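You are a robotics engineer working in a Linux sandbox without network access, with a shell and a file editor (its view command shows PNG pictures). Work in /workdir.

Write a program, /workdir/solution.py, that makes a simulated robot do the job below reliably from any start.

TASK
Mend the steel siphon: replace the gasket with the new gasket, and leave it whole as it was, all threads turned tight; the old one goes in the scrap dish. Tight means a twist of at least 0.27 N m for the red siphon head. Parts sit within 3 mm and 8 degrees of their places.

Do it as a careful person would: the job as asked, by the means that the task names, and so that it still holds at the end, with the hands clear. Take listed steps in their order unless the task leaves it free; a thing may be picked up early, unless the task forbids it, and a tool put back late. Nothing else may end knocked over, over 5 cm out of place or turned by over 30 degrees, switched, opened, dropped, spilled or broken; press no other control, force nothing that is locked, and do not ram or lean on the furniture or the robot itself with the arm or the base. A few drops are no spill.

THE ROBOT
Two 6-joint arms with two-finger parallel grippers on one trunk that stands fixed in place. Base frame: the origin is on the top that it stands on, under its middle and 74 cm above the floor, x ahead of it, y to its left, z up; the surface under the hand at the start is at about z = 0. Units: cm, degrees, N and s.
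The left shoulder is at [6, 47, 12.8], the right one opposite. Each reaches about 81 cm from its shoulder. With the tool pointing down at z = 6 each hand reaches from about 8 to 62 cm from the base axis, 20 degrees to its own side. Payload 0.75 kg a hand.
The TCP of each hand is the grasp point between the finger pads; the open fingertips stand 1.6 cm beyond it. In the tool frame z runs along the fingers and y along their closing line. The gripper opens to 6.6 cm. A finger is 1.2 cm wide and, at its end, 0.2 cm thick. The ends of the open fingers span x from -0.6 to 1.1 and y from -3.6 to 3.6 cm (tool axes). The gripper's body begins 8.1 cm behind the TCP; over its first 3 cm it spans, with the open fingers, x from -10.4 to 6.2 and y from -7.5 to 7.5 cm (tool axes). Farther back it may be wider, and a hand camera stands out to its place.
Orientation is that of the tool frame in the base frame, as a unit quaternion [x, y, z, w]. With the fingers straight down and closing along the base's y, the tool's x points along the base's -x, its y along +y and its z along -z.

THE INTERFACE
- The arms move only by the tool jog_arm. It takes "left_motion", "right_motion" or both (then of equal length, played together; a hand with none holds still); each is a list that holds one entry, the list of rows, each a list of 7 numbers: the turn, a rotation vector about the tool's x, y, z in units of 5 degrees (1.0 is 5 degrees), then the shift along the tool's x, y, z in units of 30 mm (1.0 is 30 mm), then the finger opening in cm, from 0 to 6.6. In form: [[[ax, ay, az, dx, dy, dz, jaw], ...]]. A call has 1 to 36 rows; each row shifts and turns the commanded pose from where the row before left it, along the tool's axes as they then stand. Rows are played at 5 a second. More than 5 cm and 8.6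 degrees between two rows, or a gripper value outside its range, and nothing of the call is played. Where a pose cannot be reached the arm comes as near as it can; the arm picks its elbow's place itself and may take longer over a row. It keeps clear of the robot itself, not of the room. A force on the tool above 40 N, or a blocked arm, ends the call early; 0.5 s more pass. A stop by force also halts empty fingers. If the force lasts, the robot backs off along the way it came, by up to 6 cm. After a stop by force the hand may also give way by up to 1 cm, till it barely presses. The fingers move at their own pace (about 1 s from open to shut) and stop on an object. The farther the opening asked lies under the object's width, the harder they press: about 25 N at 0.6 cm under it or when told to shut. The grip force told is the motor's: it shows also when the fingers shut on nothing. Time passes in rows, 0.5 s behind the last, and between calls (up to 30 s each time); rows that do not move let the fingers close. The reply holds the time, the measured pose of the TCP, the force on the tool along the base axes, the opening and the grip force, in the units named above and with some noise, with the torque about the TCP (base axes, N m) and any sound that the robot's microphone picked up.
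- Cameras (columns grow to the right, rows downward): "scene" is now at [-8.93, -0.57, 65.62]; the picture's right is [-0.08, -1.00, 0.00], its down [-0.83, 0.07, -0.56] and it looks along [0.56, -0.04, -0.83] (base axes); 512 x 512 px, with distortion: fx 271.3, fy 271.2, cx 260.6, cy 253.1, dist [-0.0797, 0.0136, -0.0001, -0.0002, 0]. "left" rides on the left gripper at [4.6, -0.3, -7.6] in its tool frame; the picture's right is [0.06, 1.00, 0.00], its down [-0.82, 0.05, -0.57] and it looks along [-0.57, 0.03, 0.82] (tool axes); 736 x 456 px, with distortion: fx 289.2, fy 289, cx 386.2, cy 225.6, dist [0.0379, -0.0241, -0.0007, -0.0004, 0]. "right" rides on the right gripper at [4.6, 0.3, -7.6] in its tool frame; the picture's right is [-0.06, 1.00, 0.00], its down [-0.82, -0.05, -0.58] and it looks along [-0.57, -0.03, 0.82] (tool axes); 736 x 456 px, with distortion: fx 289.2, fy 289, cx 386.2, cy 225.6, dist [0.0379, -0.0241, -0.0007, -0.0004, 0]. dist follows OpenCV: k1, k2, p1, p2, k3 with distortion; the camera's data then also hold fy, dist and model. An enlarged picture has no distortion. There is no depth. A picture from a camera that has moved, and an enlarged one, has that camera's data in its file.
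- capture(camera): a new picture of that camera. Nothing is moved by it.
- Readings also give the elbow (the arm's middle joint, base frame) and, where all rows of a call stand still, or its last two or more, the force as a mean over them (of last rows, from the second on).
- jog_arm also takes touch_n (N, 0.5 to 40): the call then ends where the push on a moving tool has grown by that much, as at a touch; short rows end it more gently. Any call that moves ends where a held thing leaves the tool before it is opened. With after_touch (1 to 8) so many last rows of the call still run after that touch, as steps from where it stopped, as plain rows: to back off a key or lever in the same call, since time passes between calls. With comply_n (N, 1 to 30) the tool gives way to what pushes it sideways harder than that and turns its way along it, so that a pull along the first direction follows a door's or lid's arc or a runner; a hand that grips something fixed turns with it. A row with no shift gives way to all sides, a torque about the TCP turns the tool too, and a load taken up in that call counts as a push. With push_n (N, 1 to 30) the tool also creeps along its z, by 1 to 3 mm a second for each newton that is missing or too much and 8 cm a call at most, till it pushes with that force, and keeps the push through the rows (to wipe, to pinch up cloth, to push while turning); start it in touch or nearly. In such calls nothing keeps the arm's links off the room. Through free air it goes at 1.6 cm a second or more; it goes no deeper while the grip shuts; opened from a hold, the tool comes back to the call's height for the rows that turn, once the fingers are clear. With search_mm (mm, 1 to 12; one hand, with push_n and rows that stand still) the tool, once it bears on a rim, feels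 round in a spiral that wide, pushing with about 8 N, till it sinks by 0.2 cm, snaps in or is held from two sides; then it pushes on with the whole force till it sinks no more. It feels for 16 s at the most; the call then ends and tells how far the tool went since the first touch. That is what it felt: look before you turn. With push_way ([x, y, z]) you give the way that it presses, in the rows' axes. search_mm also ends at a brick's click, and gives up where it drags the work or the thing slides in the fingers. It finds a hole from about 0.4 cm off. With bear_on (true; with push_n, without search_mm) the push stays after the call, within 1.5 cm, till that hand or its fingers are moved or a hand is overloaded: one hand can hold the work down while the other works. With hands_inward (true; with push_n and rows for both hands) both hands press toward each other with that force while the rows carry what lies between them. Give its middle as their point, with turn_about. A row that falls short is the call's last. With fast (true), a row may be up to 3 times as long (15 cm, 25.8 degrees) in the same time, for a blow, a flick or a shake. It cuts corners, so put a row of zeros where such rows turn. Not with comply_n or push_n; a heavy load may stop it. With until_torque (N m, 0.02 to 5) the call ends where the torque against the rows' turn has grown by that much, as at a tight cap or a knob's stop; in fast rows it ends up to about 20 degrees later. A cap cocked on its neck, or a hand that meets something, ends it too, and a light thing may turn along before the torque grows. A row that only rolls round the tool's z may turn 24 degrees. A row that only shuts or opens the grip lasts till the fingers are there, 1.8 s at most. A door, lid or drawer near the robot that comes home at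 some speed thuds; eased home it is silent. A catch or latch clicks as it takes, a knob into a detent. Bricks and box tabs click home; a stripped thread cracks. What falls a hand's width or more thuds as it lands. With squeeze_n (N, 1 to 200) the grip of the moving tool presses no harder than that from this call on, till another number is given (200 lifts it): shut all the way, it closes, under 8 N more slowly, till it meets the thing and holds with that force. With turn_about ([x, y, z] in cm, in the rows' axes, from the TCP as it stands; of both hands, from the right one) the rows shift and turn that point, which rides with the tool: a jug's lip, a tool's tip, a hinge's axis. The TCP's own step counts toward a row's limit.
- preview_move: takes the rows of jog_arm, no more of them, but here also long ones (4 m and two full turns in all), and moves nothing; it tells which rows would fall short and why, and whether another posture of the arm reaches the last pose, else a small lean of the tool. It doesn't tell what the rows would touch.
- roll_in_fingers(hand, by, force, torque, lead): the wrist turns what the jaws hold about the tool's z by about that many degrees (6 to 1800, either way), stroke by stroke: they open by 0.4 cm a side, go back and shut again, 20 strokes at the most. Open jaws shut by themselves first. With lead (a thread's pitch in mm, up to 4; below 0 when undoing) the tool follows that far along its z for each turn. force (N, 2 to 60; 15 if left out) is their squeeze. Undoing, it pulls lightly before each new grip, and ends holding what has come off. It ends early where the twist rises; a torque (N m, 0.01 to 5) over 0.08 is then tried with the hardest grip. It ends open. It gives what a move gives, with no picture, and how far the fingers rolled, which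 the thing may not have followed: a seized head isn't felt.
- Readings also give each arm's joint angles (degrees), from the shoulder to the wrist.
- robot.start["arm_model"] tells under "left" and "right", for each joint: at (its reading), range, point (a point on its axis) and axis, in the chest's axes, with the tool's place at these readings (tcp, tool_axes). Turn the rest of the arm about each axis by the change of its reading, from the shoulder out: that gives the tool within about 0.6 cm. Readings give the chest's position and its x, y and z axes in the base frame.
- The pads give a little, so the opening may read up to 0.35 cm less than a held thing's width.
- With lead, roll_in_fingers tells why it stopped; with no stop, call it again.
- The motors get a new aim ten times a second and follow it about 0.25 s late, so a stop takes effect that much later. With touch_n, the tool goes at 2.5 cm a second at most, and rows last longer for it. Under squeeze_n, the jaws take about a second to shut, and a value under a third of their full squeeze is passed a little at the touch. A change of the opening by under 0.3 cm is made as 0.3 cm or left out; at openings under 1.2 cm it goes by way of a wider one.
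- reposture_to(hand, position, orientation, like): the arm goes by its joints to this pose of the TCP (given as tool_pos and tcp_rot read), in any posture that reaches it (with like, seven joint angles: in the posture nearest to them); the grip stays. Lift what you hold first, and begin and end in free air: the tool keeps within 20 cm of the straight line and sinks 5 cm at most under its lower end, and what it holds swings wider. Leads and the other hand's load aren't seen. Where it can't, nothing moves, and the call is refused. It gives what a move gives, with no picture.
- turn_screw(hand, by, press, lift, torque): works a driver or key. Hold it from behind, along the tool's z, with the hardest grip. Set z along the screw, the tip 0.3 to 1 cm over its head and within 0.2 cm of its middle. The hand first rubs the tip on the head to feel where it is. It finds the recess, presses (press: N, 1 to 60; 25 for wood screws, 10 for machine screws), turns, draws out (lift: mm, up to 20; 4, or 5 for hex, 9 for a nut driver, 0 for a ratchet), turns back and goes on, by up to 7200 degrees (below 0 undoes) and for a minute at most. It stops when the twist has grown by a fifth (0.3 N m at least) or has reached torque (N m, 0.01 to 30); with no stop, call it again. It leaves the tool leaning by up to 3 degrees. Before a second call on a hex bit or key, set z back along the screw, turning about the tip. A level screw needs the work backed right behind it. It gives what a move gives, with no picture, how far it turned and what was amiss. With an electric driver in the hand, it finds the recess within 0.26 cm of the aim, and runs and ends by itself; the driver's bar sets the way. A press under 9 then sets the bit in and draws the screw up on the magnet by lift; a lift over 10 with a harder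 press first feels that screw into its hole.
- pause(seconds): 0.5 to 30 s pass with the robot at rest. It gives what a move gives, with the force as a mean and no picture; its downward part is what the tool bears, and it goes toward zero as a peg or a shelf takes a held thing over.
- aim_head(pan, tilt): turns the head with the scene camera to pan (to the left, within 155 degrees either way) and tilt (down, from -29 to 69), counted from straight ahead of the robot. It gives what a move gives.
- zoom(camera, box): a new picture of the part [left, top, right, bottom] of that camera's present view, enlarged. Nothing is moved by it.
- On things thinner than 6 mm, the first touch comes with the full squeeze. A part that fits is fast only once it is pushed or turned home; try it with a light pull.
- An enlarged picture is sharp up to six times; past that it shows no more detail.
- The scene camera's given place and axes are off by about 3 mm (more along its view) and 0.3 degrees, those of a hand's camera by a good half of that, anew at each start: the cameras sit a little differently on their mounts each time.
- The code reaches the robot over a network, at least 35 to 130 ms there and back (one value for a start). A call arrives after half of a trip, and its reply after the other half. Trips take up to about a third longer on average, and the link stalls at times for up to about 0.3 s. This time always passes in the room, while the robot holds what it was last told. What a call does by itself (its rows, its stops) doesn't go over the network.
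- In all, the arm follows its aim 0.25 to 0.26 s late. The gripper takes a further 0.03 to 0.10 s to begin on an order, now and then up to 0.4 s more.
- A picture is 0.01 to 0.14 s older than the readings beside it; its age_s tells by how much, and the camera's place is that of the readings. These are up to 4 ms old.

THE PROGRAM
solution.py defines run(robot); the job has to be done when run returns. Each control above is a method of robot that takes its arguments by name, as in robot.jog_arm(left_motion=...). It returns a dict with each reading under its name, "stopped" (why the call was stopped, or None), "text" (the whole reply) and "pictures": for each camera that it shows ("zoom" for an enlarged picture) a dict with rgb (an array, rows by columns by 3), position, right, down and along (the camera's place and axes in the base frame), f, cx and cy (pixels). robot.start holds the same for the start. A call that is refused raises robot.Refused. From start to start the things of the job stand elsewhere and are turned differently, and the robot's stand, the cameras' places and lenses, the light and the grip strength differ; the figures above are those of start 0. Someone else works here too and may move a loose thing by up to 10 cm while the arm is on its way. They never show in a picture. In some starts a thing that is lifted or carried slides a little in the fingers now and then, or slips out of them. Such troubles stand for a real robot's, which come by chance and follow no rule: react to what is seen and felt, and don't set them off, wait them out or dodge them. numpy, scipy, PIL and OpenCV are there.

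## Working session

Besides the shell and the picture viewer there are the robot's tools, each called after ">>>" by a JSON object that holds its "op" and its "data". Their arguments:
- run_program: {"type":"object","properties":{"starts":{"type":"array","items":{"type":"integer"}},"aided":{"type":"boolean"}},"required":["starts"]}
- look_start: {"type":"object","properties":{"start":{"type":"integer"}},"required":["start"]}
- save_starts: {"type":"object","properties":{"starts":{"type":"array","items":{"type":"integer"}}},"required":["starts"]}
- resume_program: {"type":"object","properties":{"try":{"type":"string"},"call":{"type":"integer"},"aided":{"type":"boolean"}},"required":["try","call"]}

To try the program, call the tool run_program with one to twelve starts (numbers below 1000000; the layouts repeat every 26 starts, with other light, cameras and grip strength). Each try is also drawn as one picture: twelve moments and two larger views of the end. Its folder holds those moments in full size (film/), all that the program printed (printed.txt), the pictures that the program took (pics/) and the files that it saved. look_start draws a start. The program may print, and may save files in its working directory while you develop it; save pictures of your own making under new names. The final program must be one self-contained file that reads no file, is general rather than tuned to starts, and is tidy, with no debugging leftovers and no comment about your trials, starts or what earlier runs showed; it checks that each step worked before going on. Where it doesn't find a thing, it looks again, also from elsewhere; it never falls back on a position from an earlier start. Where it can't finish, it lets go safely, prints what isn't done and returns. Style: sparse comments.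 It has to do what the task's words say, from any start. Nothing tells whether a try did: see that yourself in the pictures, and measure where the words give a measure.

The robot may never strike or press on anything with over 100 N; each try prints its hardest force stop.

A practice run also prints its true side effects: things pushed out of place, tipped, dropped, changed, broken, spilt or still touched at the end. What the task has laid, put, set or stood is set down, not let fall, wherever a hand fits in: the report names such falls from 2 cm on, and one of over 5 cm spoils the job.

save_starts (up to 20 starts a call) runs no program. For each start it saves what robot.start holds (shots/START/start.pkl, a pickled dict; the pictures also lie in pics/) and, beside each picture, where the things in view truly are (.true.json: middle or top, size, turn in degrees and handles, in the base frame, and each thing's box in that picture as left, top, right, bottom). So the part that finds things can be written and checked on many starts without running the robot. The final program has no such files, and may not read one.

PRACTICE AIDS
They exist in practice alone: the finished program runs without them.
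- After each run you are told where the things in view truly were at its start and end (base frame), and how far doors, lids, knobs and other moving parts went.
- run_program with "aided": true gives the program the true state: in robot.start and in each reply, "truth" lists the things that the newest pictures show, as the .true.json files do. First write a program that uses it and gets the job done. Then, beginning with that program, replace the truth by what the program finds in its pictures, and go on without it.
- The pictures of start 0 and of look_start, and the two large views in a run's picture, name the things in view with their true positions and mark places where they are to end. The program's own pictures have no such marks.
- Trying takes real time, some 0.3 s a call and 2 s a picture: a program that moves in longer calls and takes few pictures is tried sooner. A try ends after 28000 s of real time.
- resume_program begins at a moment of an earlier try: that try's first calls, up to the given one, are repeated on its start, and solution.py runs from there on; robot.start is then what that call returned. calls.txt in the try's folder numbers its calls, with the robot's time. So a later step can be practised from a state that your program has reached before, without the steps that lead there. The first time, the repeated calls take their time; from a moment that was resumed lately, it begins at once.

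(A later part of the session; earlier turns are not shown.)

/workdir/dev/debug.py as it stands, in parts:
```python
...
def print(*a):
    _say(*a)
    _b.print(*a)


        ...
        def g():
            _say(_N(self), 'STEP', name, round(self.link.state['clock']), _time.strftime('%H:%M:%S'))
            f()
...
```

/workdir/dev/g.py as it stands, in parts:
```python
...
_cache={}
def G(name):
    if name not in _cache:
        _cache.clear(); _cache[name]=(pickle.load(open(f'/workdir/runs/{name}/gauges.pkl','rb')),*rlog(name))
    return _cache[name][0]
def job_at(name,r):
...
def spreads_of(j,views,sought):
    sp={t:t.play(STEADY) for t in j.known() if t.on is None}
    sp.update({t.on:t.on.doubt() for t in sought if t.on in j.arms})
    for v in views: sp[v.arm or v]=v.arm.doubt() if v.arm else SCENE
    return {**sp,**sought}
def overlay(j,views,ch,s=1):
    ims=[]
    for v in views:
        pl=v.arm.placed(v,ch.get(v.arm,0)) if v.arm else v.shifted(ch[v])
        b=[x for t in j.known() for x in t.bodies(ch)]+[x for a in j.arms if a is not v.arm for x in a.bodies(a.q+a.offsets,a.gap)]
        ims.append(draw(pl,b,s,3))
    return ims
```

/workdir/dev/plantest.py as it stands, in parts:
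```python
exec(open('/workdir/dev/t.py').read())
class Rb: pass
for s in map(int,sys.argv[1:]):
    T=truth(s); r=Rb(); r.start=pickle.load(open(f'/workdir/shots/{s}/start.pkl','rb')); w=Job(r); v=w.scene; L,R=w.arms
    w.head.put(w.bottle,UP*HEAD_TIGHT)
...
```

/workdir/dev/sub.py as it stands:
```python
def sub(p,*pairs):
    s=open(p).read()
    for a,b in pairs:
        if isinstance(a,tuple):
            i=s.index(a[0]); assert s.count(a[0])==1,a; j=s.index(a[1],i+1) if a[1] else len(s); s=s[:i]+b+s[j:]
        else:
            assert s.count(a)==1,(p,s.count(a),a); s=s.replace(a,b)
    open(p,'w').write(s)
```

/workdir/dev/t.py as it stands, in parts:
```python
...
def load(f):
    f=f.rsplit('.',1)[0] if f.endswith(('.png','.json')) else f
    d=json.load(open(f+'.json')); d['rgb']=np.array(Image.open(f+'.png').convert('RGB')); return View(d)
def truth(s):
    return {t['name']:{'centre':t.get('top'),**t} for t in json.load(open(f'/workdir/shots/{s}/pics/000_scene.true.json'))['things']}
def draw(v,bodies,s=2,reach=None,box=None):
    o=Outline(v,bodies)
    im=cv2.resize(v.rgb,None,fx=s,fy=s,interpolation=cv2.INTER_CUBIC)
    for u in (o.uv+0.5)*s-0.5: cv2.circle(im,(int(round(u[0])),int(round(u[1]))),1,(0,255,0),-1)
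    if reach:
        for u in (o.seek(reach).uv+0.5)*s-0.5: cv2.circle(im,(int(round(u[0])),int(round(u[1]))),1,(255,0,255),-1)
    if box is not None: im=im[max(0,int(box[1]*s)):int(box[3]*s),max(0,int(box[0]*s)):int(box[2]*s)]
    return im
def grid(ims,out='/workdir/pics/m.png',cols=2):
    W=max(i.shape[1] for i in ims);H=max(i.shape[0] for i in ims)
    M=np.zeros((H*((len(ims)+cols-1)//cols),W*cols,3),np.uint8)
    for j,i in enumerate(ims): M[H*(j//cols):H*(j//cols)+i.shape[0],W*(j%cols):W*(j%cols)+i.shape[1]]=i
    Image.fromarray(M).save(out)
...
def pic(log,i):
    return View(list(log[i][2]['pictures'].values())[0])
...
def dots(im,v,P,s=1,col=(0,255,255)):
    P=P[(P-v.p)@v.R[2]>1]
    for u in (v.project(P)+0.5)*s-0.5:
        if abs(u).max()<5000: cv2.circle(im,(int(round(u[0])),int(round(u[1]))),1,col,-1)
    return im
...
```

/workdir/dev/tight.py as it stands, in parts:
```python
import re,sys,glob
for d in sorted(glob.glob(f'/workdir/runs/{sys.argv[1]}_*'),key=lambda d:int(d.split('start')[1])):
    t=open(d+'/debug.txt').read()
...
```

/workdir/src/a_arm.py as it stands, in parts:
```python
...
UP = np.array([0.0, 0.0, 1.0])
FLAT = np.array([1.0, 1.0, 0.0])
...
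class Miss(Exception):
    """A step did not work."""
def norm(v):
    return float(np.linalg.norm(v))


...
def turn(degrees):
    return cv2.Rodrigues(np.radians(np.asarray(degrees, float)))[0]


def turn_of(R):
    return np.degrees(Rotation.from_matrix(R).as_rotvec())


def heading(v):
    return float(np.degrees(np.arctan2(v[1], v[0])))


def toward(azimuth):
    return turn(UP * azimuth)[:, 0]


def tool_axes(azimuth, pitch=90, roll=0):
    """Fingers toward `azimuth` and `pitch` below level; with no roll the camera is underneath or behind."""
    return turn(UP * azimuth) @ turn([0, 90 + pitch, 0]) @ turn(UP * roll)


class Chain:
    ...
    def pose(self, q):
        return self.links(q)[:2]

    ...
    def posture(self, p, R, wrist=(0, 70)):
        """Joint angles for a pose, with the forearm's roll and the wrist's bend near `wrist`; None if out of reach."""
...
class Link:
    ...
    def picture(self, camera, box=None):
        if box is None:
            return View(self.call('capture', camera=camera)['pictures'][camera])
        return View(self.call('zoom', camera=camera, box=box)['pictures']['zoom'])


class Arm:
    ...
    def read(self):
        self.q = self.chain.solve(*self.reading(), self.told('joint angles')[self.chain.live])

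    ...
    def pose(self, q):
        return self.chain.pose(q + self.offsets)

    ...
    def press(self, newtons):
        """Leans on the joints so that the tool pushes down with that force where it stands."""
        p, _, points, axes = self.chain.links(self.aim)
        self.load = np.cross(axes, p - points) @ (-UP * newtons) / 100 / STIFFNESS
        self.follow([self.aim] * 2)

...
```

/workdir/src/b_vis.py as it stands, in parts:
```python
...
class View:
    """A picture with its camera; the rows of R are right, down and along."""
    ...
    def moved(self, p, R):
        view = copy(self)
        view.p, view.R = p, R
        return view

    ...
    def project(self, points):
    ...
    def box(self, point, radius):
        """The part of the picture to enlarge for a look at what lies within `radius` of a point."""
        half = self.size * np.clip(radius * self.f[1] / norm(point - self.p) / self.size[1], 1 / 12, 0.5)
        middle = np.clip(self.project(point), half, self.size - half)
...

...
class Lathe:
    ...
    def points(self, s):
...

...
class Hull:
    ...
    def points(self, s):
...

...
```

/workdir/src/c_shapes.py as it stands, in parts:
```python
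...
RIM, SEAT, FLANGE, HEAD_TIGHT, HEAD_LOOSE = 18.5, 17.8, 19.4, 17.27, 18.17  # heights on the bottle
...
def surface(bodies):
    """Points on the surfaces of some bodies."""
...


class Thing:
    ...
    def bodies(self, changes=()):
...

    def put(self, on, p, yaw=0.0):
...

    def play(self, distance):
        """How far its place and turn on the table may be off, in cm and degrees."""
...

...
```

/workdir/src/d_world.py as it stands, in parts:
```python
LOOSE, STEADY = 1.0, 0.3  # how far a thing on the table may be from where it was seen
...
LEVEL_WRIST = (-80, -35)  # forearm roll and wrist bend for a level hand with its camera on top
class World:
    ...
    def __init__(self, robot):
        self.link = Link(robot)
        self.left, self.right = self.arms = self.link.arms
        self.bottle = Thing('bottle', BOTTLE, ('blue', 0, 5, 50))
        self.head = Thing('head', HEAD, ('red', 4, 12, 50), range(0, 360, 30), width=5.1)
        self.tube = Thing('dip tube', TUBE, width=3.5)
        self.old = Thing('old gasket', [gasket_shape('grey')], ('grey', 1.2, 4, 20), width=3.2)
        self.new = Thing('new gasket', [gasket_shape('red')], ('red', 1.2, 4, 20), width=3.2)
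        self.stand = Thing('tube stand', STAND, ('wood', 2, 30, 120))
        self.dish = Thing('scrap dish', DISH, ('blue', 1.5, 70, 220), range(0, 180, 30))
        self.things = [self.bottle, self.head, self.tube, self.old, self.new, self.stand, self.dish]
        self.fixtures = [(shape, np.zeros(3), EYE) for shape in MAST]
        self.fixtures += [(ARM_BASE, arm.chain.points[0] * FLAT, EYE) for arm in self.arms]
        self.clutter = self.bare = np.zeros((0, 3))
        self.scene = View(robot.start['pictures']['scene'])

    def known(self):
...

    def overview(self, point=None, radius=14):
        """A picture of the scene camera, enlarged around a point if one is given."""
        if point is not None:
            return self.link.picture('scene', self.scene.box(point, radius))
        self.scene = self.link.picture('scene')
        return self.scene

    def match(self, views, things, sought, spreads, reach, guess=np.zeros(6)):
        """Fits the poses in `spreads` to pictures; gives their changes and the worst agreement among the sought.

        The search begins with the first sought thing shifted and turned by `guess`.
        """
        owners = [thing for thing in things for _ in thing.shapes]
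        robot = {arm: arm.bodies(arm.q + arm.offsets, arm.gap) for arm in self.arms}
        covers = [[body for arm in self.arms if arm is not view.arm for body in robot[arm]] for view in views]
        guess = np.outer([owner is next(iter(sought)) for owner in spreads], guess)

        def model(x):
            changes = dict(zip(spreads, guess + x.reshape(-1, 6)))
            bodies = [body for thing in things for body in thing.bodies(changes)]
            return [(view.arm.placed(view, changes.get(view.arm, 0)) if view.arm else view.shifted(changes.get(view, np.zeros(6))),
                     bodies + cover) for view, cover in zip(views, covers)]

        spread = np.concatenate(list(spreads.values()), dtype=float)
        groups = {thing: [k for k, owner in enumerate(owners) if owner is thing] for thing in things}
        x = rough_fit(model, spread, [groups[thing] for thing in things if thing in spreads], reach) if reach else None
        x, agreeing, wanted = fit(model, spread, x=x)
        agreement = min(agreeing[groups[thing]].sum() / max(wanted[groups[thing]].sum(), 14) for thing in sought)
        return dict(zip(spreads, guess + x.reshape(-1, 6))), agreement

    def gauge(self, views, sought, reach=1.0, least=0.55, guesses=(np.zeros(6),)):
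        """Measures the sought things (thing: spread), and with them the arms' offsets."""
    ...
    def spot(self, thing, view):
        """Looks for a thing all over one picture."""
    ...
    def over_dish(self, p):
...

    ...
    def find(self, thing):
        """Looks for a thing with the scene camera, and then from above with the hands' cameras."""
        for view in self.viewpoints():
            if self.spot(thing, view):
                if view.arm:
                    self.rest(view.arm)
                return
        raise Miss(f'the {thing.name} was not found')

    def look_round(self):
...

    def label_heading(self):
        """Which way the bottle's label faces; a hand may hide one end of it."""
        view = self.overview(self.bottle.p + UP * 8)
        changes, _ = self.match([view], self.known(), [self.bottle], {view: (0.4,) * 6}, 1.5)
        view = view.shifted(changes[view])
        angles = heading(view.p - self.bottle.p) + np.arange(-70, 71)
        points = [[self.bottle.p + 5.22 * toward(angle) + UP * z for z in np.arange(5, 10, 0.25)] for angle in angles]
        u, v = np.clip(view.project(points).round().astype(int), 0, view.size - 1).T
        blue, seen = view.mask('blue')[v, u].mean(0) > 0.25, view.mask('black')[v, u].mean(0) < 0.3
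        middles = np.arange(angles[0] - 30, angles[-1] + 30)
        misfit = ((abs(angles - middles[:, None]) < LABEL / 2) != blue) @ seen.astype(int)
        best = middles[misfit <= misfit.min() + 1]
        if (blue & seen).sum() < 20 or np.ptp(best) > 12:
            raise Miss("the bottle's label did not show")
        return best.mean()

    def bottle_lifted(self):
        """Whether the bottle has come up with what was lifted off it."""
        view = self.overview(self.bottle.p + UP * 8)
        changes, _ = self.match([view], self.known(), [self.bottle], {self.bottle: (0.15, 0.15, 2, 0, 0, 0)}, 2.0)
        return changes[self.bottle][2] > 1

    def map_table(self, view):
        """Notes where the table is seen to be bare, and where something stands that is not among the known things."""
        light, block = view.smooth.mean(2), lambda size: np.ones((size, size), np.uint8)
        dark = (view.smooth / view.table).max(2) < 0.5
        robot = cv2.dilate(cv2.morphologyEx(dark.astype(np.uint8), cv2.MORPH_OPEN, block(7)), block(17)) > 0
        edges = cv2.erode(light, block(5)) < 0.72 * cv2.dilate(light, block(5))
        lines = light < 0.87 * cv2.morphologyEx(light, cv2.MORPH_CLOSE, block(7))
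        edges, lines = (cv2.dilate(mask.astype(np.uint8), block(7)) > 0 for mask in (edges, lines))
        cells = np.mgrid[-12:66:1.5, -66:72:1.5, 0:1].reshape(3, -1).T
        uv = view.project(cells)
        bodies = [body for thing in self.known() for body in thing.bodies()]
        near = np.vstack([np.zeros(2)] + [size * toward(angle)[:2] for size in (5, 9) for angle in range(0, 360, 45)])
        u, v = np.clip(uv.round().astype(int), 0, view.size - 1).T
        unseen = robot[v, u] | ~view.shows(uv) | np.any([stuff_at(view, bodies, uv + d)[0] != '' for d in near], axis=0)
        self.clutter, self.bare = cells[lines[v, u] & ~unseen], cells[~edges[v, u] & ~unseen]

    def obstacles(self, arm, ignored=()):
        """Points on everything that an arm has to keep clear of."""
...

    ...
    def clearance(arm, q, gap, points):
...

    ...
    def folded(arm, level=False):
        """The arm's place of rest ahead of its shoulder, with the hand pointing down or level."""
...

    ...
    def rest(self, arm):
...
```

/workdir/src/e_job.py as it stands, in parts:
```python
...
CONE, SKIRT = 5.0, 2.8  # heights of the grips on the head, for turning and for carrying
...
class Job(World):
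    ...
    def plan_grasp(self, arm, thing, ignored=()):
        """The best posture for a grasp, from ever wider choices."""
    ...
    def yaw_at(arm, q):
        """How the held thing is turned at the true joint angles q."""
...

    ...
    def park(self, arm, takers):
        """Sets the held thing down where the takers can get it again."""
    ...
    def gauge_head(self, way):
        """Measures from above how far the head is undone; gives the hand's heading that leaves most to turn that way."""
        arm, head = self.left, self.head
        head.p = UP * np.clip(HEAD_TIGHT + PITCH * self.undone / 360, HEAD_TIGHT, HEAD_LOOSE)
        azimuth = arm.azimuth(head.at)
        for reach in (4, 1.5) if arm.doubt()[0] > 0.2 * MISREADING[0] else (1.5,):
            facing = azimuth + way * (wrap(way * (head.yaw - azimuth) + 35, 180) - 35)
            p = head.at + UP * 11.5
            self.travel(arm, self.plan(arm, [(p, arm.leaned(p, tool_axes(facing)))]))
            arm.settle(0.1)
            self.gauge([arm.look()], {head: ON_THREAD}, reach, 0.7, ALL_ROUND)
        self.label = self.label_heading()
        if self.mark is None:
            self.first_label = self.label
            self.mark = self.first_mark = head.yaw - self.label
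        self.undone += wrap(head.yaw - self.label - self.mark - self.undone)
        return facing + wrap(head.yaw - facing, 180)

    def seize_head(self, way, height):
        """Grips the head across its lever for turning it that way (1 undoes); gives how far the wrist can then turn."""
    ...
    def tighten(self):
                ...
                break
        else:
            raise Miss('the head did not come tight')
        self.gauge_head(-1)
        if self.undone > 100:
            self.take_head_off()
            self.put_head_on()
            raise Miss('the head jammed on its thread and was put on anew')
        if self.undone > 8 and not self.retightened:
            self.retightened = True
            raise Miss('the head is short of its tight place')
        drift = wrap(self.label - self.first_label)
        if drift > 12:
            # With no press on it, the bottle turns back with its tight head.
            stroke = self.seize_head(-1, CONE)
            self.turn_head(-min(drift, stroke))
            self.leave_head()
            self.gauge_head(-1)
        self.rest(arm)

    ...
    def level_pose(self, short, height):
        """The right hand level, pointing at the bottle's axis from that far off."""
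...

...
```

View /workdir/pics/m.png

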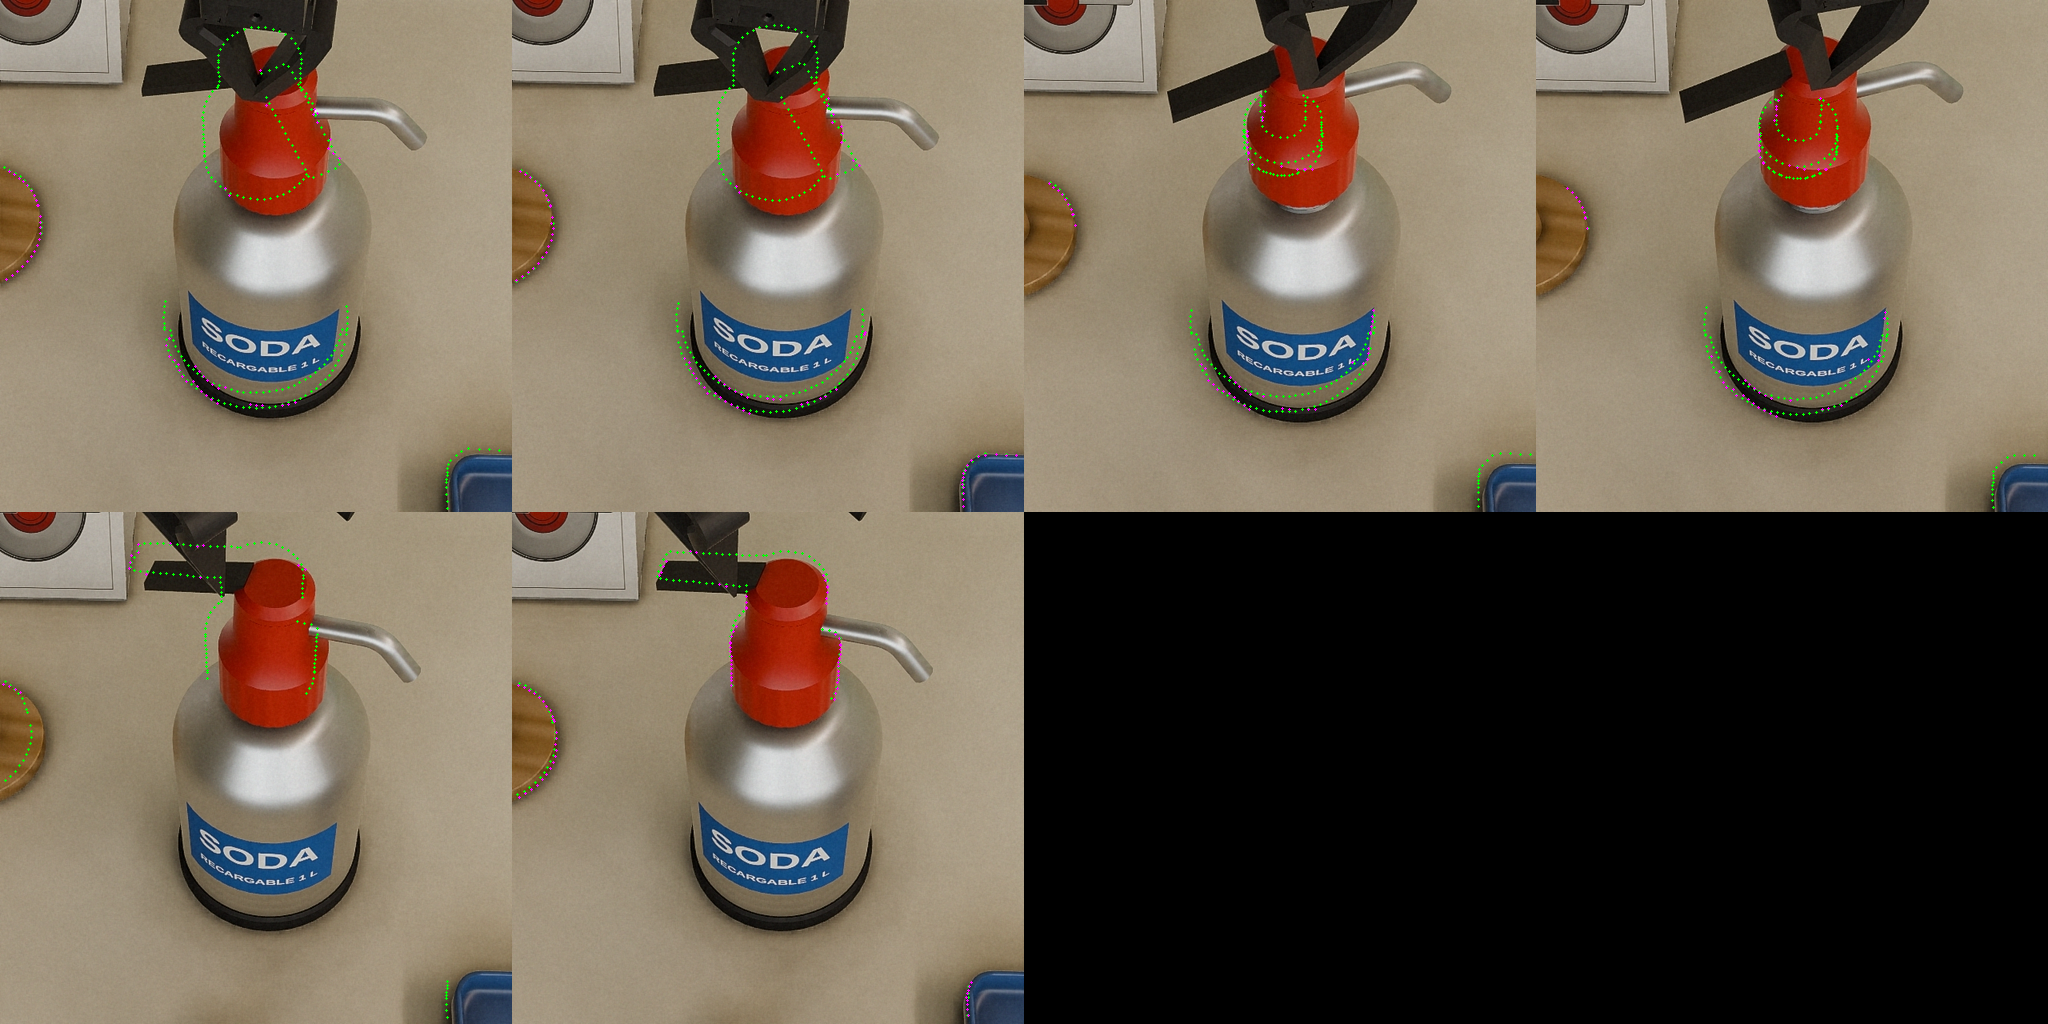

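```bash
cd /workdir && export OMP_NUM_THREADS=1 && cat > /tmp/a7.py <<'E'
exec(open('/workdir/dev/g.py').read())
name='031_start30'; recs=G(name); _,st,log=_cache[name]
print([(i,l[0],l[1].get('camera')) for i,l in enumerate(log[:20])]); print([(i,l[0][:4],l[1].get('camera','')) for i,l in enumerate(log) if 281<i<300])
i0=[i for i,l in enumerate(log) if l[0]=='capture' and l[1]['camera']=='scene'][0]
j,_,_=job_at(name,recs[0]); v=pic(log,i0)
for k in range(i0):
    j.link.state.update(log[k][2])
j.map_table(v); cl=j.clutter
im=draw(v,[b for t in j.known() for b in t.bodies()],2); dots(im,v,j.clutter,2,(255,0,255)); dots(im,v,j.bare,2,(0,128,255))
r=[x for x in recs if x['n']<296][-1]
j,_,_=job_at(name,r); j.clutter=cl; j.old.put(None,[12.2,-7.1,0]); j.left.held=None; print(j.new.p,j.bottle.p)
print(cl[np.linalg.norm(cl-j.new.p,axis=1)<16][:,:2].tolist())
grid([im[100:800,100:900]],cols=1)
for c in (cl,cl[:0]):
    j.clutter=c
    try: q=j.plan_grasp(j.left,j.new); print(q,j.clearance(j.left,q,5.2,j.obstacles(j.left,[j.new])))
    except Miss as m: print(m)
E
python3 /tmp/a7.py
```

```text
[(0, 'reposture_to', None), (1, 'capture', 'left'), (2, 'reposture_to', None), (3, 'capture', 'right'), (4, 'jog_arm', None), (5, 'jog_arm', None), (6, 'jog_arm', None), (7, 'aim_head', None), (8, 'capture', 'scene'), (9, 'capture', 'scene'), (10, 'capture', 'scene'), (11, 'zoom', 'scene'), (12, 'jog_arm', None), (13, 'jog_arm', None), (14, 'jog_arm', None), (15, 'capture', 'left'), (16, 'jog_arm', None), (17, 'jog_arm', None), (18, 'jog_arm', None), (19, 'capture', 'scene')]
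[(282, 'capt', 'scene'), (283, 'capt', 'scene'), (284, 'jog_', ''), (285, 'jog_', ''), (286, 'jog_', ''), (287, 'capt', 'scene'), (288, 'zoom', 'scene'), (289, 'jog_', ''), (290, 'jog_', ''), (291, 'jog_', ''), (292, 'capt', 'left'), (293, 'jog_', ''), (294, 'jog_', ''), (295, 'jog_', ''), (296, 'jog_', ''), (297, 'repo', ''), (298, 'jog_', ''), (299, 'repo', '')]
[29.57 17.63  0.  ] [20.73 10.43  0.  ]
[[30.0, 21.0], [31.5, 21.0], [34.5, 31.5], [36.0, 27.0], [36.0, 28.5], [36.0, 30.0], [36.0, 31.5], [37.5, 27.0], [37.5, 28.5], [37.5, 30.0], [37.5, 31.5], [39.0, 28.5], [39.0, 30.0], [40.5, 27.0], [40.5, 28.5], [42.0, 27.0], [43.5, 25.5]]
the left hand cannot get at the new gasket
[37.87 26.54 98.74 24.37 75.33 42.23] 3.665827338776059
```

View /workdir/pics/m.png

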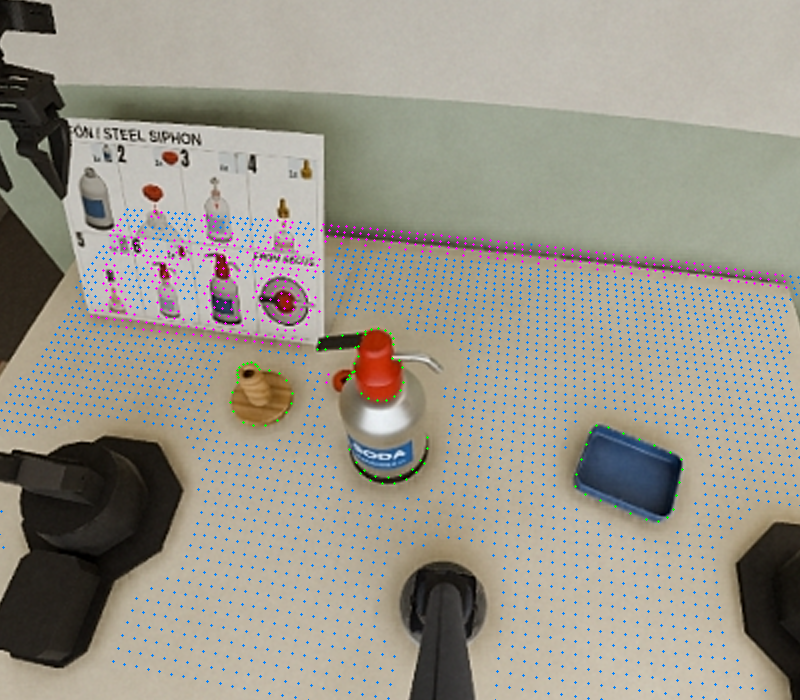

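```bash
cd /workdir && export OMP_NUM_THREADS=1 && cat > /tmp/e3.py <<'E'
exec(open('/workdir/dev/sub.py').read())
sub('/workdir/src/d_world.py',
("""        self.scene = View(robot.start['pictures']['scene'])
""","""        self.scene, self.scene_error = View(robot.start['pictures']['scene']), np.zeros(3)
"""),
(("        if point is not None:\n            return self.link.picture('scene'","    def match("),'''        view = self.link.picture('scene', None if point is None else self.scene.box(point, radius))
        view.p = view.p - self.scene_error
        if point is None:
            self.scene = view
        return view

'''),
("""                if view.arm:
                    self.rest(view.arm)
""","""                if view.arm:
                    with suppress(Miss):
                        self.gauge([view], {thing: thing.play(3 * LOOSE)}, 4)
                    self.rest(view.arm)
"""),
(("    def label_heading(self):","        angles = heading("),'''    def sight_bottle(self, spread):
        """A close view of the bottle from the scene camera, and how far from its known place it shows there."""
        view = self.overview(self.bottle.p + UP * 8)
        changes, agreement = self.match([view], self.known(), [self.bottle], {self.bottle: spread}, 2.0)
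        if agreement < 0.4:
            raise Miss('the bottle did not show as expected')
        return view, changes[self.bottle][:3]

    def align_scene(self):
        """Shifts the scene camera, and what it has found, to agree with where a hand has measured the bottle."""
        shift = self.sight_bottle(self.bottle.play(LOOSE))[1]
        self.scene_error = self.scene_error + shift
        for thing in self.known():
            if thing.on is None and thing is not self.bottle:
                thing.p = thing.p - shift

    def bottle_lifted(self):
        """Whether the bottle has come up with what was lifted off it."""
        return self.sight_bottle((0.15, 0.15, 2, 0, 0, 0))[1][2] > 1.2

    def label_heading(self):
        """Which way the bottle's label faces; a hand may hide one end of it."""
        view, shift = self.sight_bottle(self.bottle.play(LOOSE))
        view = view.moved(view.p - shift, view.R)
'''),
(("    def bottle_lifted(self):\n        \"\"\"Whether the bottle has come up with what was lifted off it.\"\"\"\n        view = self.overview","    def map_table"),""),
("for size in (5, 9)","for size in (4, 8, 12)"),
)
sub('/workdir/src/e_job.py',
("""        if self.mark is None:
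            self.first_label""","""        if self.mark is None:
            self.align_scene()
            self.first_label"""),
("""        if drift > 12:
            # With no press on it, the bottle turns back with its tight head.
            stroke = self.seize_head(-1, CONE)
""","""        if drift > 18:
            # With its weight eased, the bottle turns back with its tight head.
            stroke = self.seize_head(-1, CONE)
            arm.press(-3)
"""))
E
python3 /tmp/e3.py; cat > /tmp/a8.py <<'E'
exec(open('/workdir/dev/g.py').read())
import re
# agreement of the bottle in all label / lifted pictures
for s in (5,14,20,22,24,25,26,27,28,29,31):
    name=f'031_start{s}'; recs=G(name); _,st,log=_cache[name]
    used={v[0] for r in recs for v in r['views']}
    z=[i for i,l in enumerate(log) if l[0]=='zoom' and l[1]['camera']=='scene' and i not in used][:-1]
    out=[]
    for i in z[::2] if s not in (27,) else z:
        r=[x for x in recs if x['n']<=i][-1]
        j,_,_=job_at(name,r); v=pic(log,i)
        for k in range(max(0,i-30),i):
            if not isinstance(log[k][2],str): j.link.state.update(log[k][2])
        for a in j.arms: a.read()
        j.overview=lambda *a: v
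        ch,ag=j.match([v],j.known(),[j.bottle],{j.bottle:j.bottle.play(LOOSE)},2.0)
        try: L=round(j.label_heading())%360
        except Miss: L='X'
        out.append(f'{ag:.1f}/{norm(ch[j.bottle][:2]):.1f}/{L}')
    print(s,*out)
E
python3 /tmp/a8.py
```

```text
5 1.0/0.2/180 1.0/0.2/180 1.0/0.2/180 1.0/0.2/181 1.0/0.2/181 1.0/0.2/182 1.0/0.4/180 1.0/0.3/180 1.0/0.3/180
14 1.0/0.3/179 1.0/0.2/180 1.0/0.2/180 1.0/0.3/182 1.0/0.3/182 1.0/0.0/183 0.8/0.2/182 1.0/0.2/181 1.0/0.3/181
20 0.9/0.1/179 0.8/0.1/179 0.8/0.1/178 0.8/0.1/178 1.0/0.2/179 1.0/0.4/181 0.8/0.3/180 0.8/0.3/180 0.8/0.3/180
22 1.0/0.0/179 1.0/0.1/182 1.0/0.1/186 1.0/0.1/187 1.0/0.1/187 1.0/0.0/194 0.8/0.1/194 0.9/0.1/193 0.8/0.1/193 1.0/0.1/193
24 1.0/0.3/180 1.0/0.4/180 1.0/0.3/181 1.0/0.3/181 1.0/0.4/180 1.0/0.2/180 1.0/0.3/181 1.0/0.3/180 1.0/0.2/180
25 1.0/0.2/180 1.0/0.2/180 1.0/0.2/181 1.0/0.2/180 1.0/0.2/181 1.0/0.2/179 1.0/0.2/180 1.0/0.2/179 1.0/0.2/179
26 1.0/0.5/179 1.0/0.5/179 1.0/0.5/179 1.0/0.6/180 1.0/0.6/181 1.0/0.1/183 1.0/0.2/181 1.0/0.1/181 1.0/0.2/180
27 1.0/0.9/180 1.0/1.0/181 0.9/1.0/180 1.0/1.1/180 0.9/1.1/181 1.0/1.1/181 0.9/0.9/185 0.9/1.2/185 1.0/1.2/185 1.0/1.0/185 0.9/0.9/185 0.9/0.6/185 0.8/0.6/185 0.9/0.7/185 0.8/0.7/185 0.9/0.7/185 0.8/0.7/186 1.0/0.7/185 1.0/0.9/184 1.0/0.9/178
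28 1.0/0.2/180 1.0/0.1/179 1.0/0.1/181 1.0/0.2/180 1.0/0.5/185 1.0/0.2/188 1.0/0.3/188 1.0/0.3/188 1.0/0.2/187
29 1.0/0.1/178 1.0/0.2/181 1.0/0.2/187 1.0/0.1/187 1.0/0.2/190 1.0/0.3/190 0.8/0.1/188 1.0/0.1/189 1.0/0.1/189
31 1.0/0.1/180 1.0/0.3/183 1.0/0.3/184 1.0/0.3/185 1.0/0.3/184 1.0/0.2/185 1.0/0.2/184 1.0/0.2/185 1.0/0.2/184
```

```bash
cd /workdir && export OMP_NUM_THREADS=1 && sed -i 's/if self.undone > 8 and not/if self.undone > 7 and not/' src/e_job.py && cat > dev/movetest.py <<'E'
exec(open('/workdir/dev/t.py').read())
class Rb: pass
rng=np.random.default_rng(0); bad=tot=0
for s in map(int,sys.argv[1:]):
    T=truth(s); r=Rb(); r.start=pickle.load(open(f'/workdir/shots/{s}/start.pkl','rb')); w=Job(r); v=w.scene; L,R=w.arms
    w.head.put(w.bottle,UP*HEAD_TIGHT)
    for th in (w.bottle,w.head,w.dish,w.stand,w.new):
        if not w.spot(th,v): th.put(None,np.array(T['new gasket']['centre'])*FLAT)
    w.map_table(v)
    for a in w.arms: a.q=a.aim=w.folded(a)
    w.look_round=lambda: []; w.first_mark=-90; w.label=180
    def sd(arm,place,q):
        th=arm.held; th.put(None,place,w.yaw_at(arm,q)); arm.held=None
    w.set_down=sd
    w.head.on,w.head.p,w.head.R=L,np.array([0,0,2.8]),tool_axes(0).T@turn(UP*180); L.held=w.head; w.tube.put(w.bottle,UP*FLANGE)
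    w.park(L,[L])
    rq=R.q; qa=R.chain.posture(*w.level_pose(0.5,38),LEVEL_WRIST); R.q=qa-40*np.eye(6)[0]; w.tube.p=None
    w.old.on,w.old.p,w.old.R=L,np.array([.33,0,2.5]),tool_axes(0).T; L.held=w.old
    w.park(L,w.arms)
    out=[]
    def trial(th,arms):
        global bad,tot
        p0=th.p.copy(); pts=surface(w.fixtures+[b for t in w.known() if t is not th for b in t.bodies()]); pts=np.vstack([pts[pts[:,2]<8],w.clutter]); n=0
        while n<6:
            p=p0+rng.uniform(5,10)*toward(rng.uniform(0,360))
            if np.linalg.norm((pts-p)[:,:2],axis=1).min()<3.2 or norm(p-w.bottle.p)<6 or norm(p-w.stand.p)<5 or norm(p)<6 or w.over_dish(p) or min(norm((p-a.chain.points[0])*FLAT) for a in w.arms)<12: continue
            n+=1; th.p=p; tot+=1; res=None
            for a in arms:
                try: q=w.plan_grasp(a,th); res=a.side[0]+str(round(np.degrees(np.arccos(-a.chain.pose(q)[1][2,2]*.99999)))); break
                except Miss: pass
            if res is None: bad+=1; res=f'X{p[:2].round()}b{norm(p-w.bottle.p):.0f}'
            out.append(res)
        th.p=p0
    trial(w.new,[L]); out.append('|')
    w.new.p=None; w.head.put(w.bottle,UP*HEAD_TIGHT,90); R.q=rq
    trial(w.old,[R,L])
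    print(s,w.bottle.p[:2].round(),*out,flush=True)
print(bad,tot)
E
time (python3 dev/movetest.py $(seq 0 2 25) > /tmp/p0 & python3 dev/movetest.py $(seq 1 2 25) > /tmp/p1; wait); cat /tmp/p0 /tmp/p1 | sed 's/  */ /g' | cut -c1-230
```

```text
0 [26. 5.] l0 l0 l30 l15 l15 l0 | r30 r0 r30 r0 r0 r0
2 [31. 10.] l0 l0 l0 l0 l0 l0 | r15 r30 r0 r15 r0 r0
4 [21. 10.] l0 l15 l0 l0 l15 l0 | r0 r0 r0 r0 r0 r0
6 [21. 0.] l15 l5 l0 l15 l15 l0 | r30 r0 r15 r15 r0 r15
8 [25. 5.] l0 l0 l0 l0 l0 l0 | r15 r15 r30 r30 r15 r15
10 [30. 10.] l0 l0 l0 l0 l0 l0 | r0 r15 r0 r0 r0 r0
12 [21. 5.] l0 l0 l0 l15 l0 l0 | r15 r0 r0 r15 r0 r0
14 [21. 5.] l0 l0 l0 l0 l0 l0 | r0 r0 r0 r0 r15 r0
16 [26. 10.] l30 l0 l0 l0 l15 l0 | r30 r0 r0 r30 r15 r15
18 [20. 0.] l0 l0 l0 l0 l15 l0 | r30 r15 r0 r0 r15 r15
20 [21. 11.] l15 l15 l0 l0 l30 l0 | r15 r15 r0 r0 r0 r15
22 [26. 5.] l0 l0 l15 l0 l15 l0 | r0 r15 r15 r0 r15 r15
24 [21. 10.] l0 l0 l0 l0 l0 l15 | r0 r15 r0 r0 r0 r20
0 156
1 [25. 5.] l0 l15 l0 l0 l0 l0 | r15 r0 r0 r0 r0 r30
3 [21. 10.] l0 l0 l0 l15 l0 l0 | r30 r0 r30 r0 r0 r0
5 [20. 10.] l15 l0 l30 l0 l0 l15 | r0 r0 r0 r0 r0 r0
7 [26. 10.] l15 l0 l0 l0 l0 l0 | r0 r15 r0 r15 r0 r15
9 [30. 10.] l0 l15 l0 l0 l0 l0 | r15 r30 r0 r0 r30 r30
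11 [31. 10.] l0 l15 l0 l0 l0 l0 | r0 r15 r0 r0 r0 r0
13 [31. 10.] l0 l0 l0 l0 l0 l0 | r0 r0 r15 r30 r0 r15
15 [26. 10.] l0 l0 l0 l0 l0 l0 | r15 r15 r0 r0 r15 r0
17 [21. 10.] l0 l0 l15 l15 l0 l15 | r0 r0 r15 r0 r0 r0
19 [31. 5.] l0 l0 l0 l0 l0 l0 | r15 r15 r15 r30 r0 r0
21 [26. 5.] l0 l0 l0 l0 l0 l0 | r15 r30 r0 r0 r15 r0
23 [20. 9.] l0 l0 l0 l0 l0 l0 | r0 r0 r15 r0 r15 r30
25 [21. 10.] l0 l0 l0 l0 l0 l0 | r15 r0 r0 r0 r15 r15
0 156
real	2m21.841s
user	4m25.581s
sys	0m0.333s
```

```bash
cd /workdir && export OMP_NUM_THREADS=1 && cat > dev/slides.py <<'E'
exec(open('/workdir/dev/g.py').read())
for d in sorted(glob.glob(f'/workdir/runs/{sys.argv[1]}_*'),key=lambda d:int(d.split('start')[1])):
    recs=pickle.load(open(d+'/gauges.pkl','rb')); out=[]
    for r in recs:
        for k in r['sought']:
            on,p,R,_=r['things'][k]
            if on in('left','right'):
                a=r['after'][k] if k in r['after'] else None
                if a is None: continue
                p2,R2=a[1],a[2]
                out.append(f"{k[0]}{(p2-p)[0]:+.1f}{(p2-p)[2]:+.1f}/{norm(turn_of(R2@R.T)):.0f}".replace('0.','.')+'!'*(not r['ok'] in (True,'',1)))
    print(d.split('start')[1],*out)
E
cat dev/record.py | head -30; python3 dev/slides.py 031 | cut -c1-250;  python3 dev/slides.py 030 | cut -c1-250
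```

```text
_GAUGES = []
_picture0, _gauge0 = Link.picture, World.gauge


def _pic(self, *a):
    v = _picture0(self, *a)
    v.n = self.robot.count() - 1
    return v


def _rec(self, views, sought, *a, **k):
    nm = lambda o: None if o is None else getattr(o, 'name', None) or o.side
    r = dict(n=self.link.robot.count(), args=(a, k), sought={t.name: s for t, s in sought.items()},
             views=[(v.n, v.p, v.R, v.q, nm(v.arm), v.arm and v.arm.gap) for v in views],
             things={t.name: (nm(t.on), t.p, t.R, t.squash) for t in self.things},
             arms=[(x.offsets, x.q, x.gauged_at, nm(x.held), x.aim, x.camera.p, x.camera.R) for x in self.arms],
             state={k: v for k, v in self.link.state.items() if k not in ('pictures', 'text')}, ok=False)
    _GAUGES.append(r)
    _gauge0(self, views, sought, *a, **k)
    r.update(ok=True, after={t.name: t.frame() for t in self.known()})


Link.picture, World.gauge = _pic, _recTraceback (most recent call last):
  File "/workdir/dev/slides.py", line 10, in <module>
    p2,R2=a[1],a[2]
               ~^^^
IndexError: tuple index out of range
Traceback (most recent call last):
  File "/workdir/dev/slides.py", line 10, in <module>
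    p2,R2=a[1],a[2]
               ~^^^
IndexError: tuple index out of range
```

```bash
cd /workdir && cat > dev/slides.py <<'E'
"""in-hand corrections (x,z cm / deg) per gauge, from debug.txt"""
import re,sys,glob,pickle,numpy as np
for d in sorted(glob.glob(f'/workdir/runs/{sys.argv[1]}_*'),key=lambda d:int(d.split('start')[1])):
    recs={r['n']:r for r in pickle.load(open(d+'/gauges.pkl','rb'))}; out=[]
    for m in re.finditer(r'(\d+) gauge(\*?)(FAIL)? (\S+) (.*)',open(d+'/debug.txt').read()):
        r=recs.get(int(m[1]))
        for k in r['sought'] if r else ():
            if r['things'][k][0] in('left','right'):
                x=np.array(re.search(k.split()[0]+r'\[([^\]]*)\]',m[5])[1].split(),float)
                if max(abs(x[:3]))>0.35 or np.linalg.norm(x[3:])>5 or m[3] or float(m[4])<0.65: out.append(f"{k[0]}{x[0]:+.1f}{x[2]:+.1f}/{np.linalg.norm(x[3:]):.0f}@{m[4]}".replace('0.','.')+'!'*bool(m[3]))
    print(d.split('start')[1],*out)
E
python3 dev/slides.py 031 | cut -c1-250;  python3 dev/slides.py 030 | cut -c1-250
```

```text
5
14 o-.2+.6/6@.8
20 o-.3+.4/5@.81 d-.0+.0/0@.61 d+.0-.0/0@.62
22 o-.1+.3/7@.86
24 d-.1-.0/0@.64 o+.0+.2/8@.84 n-.2+.4/2@.72 d-.2+.0/3@.57 d-.0+.1/0@.6 d-.0+.0/0@.59 d+.0+.0/0@.6 d+.0+.0/0@.61
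25 o-.1+.4/7@.8
26 o-.2+.5/3@.75
27 o-.1+.4/10@.75
28 o-.2+.7/9@.79 d-.0+.0/0@.64
29 o-.0+.2/9@.83 d-.0+.0/1@.61 d+.0-.0/0@.58
30 o-.1+.3/7@.82
31
2 o-.4+.6/3@.79
3 d-.1-.0/1@.62 o-.1+.3/9@.79 d-.0+.0/0@.61 d-.0+.1/0@.62
5 o-.0+.4/2@.8 n-.1+.5/2@.69
9 o-.1+.2/8@.82
10 o-.4+.6/6@.93 h+.0+.7/1@.78 h+.1-.8/1@.81
11 o-.2+.3/5@.87 d-.1+.1/0@.63
13 o-.2+.2/8@.77
14 o-.1+.5/5@.81
16 o-.1+.3/7@.79
18 o-.1+.8/9@.76 n-.4+.3/1@.79
20 o-.1+.2/8@.86 d-.0+.0/0@.62 d+.0+.0/0@.59
21 o-.2+.3/5@.74 n-.2+.4/1@.66
```

```bash
cd /workdir && export OMP_NUM_THREADS=1 && cat > /tmp/a9.py <<'E'
exec(open('/workdir/dev/g.py').read())
ims=[]
for s in (5,22,24,28,29):
    name=f'031_start{s}'; recs=G(name)
    for k,side in (('new gasket','left'),('old gasket','left'),('old gasket','right')):
        r=[x for x in recs if k in x['sought'] and x['things'][k][0]==side][0]
        out=[]
        for sx,dy in ((1.04,0),(1.0,0),(1.0,-0.04),(1.08,0)):
            j,views,sought=job_at(name,r); th=next(iter(sought))
            th.squash=np.diag([sx,th.squash[1,1]+dy,1])
            ch,ag=j.match(views,j.known(),sought,spreads_of(j,views,sought),r['args'][0][0])
            out.append(f'{ag:.2f} {ch[th][0]:+.2f} {ch[th][2]:+.2f} |')
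            if sx==1.04 and s in (28,29):
                im=overlay(j,views[:1],ch,3)[0]; u=views[0].project(th.p+ch[th][:3]+th.R[:,2]*1.2)*3; u=u.astype(int); ims.append(im[u[1]-230:u[1]+230,u[0]-260:u[0]+260])
        print(s,k[:3],side[0],*out)
grid(ims,cols=3)
E
python3 /tmp/a9.py
```

```text
5 new l 0.65 -0.08 +0.20 | 0.77 -0.03 +0.04 | 0.75 +0.03 -0.08 | 0.59 -0.11 +0.31 |
5 old l 0.77 +0.00 +0.27 | 0.92 -0.12 +0.26 | 0.86 -0.01 +0.09 | 0.79 +0.01 +0.33 |
5 old r 0.88 -0.20 +0.52 | 0.92 -0.12 +0.32 | 0.92 -0.06 +0.21 | 0.73 -0.24 +0.68 |
22 new l 0.74 -0.26 +0.23 | 0.74 -0.28 +0.22 | 0.85 -0.18 +0.04 | 0.72 -0.17 +0.12 |
22 old l 0.86 -0.12 +0.29 | 0.73 -0.13 +0.21 | 0.86 +0.05 -0.05 | 0.87 -0.10 +0.33 |
22 old r 0.87 -0.25 +0.45 | 0.87 -0.17 +0.24 | 0.92 -0.11 +0.12 | 0.74 -0.30 +0.62 |
24 new l 0.72 -0.21 +0.37 | 0.75 -0.14 +0.17 | 0.81 -0.06 +0.05 | 0.59 -0.25 +0.52 |
24 old l 0.84 -0.00 +0.16 | 0.72 -0.03 +0.11 | 0.84 +0.17 -0.19 | 0.84 -0.00 +0.22 |
24 old r 0.82 -0.11 +0.19 | 0.88 -0.14 +0.10 | 0.78 -0.05 -0.04 | 0.64 -0.09 +0.25 |
28 new l 0.76 -0.19 +0.18 | 0.75 -0.17 +0.06 | 0.85 -0.07 -0.09 | 0.71 -0.17 +0.23 |
28 old l 0.75 -0.12 +0.66 | 0.76 -0.13 +0.60 | 0.79 +0.03 +0.35 | 0.80 -0.07 +0.63 |
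28 old r 0.87 -0.28 +0.43 | 0.93 -0.21 +0.24 | 0.87 -0.14 +0.12 | 0.77 -0.26 +0.52 |
29 new l 0.67 -0.28 +0.30 | 0.79 -0.23 +0.13 | 0.82 -0.11 -0.03 | 0.62 -0.24 +0.35 |
29 old l 0.71 -0.13 +0.32 | 0.74 -0.16 +0.27 | 0.73 +0.03 +0.02 | 0.80 -0.11 +0.34 |
29 old r 0.84 -0.02 +0.29 | 0.93 -0.02 +0.15 | 0.87 +0.06 +0.02 | 0.76 +0.05 +0.30 |
```

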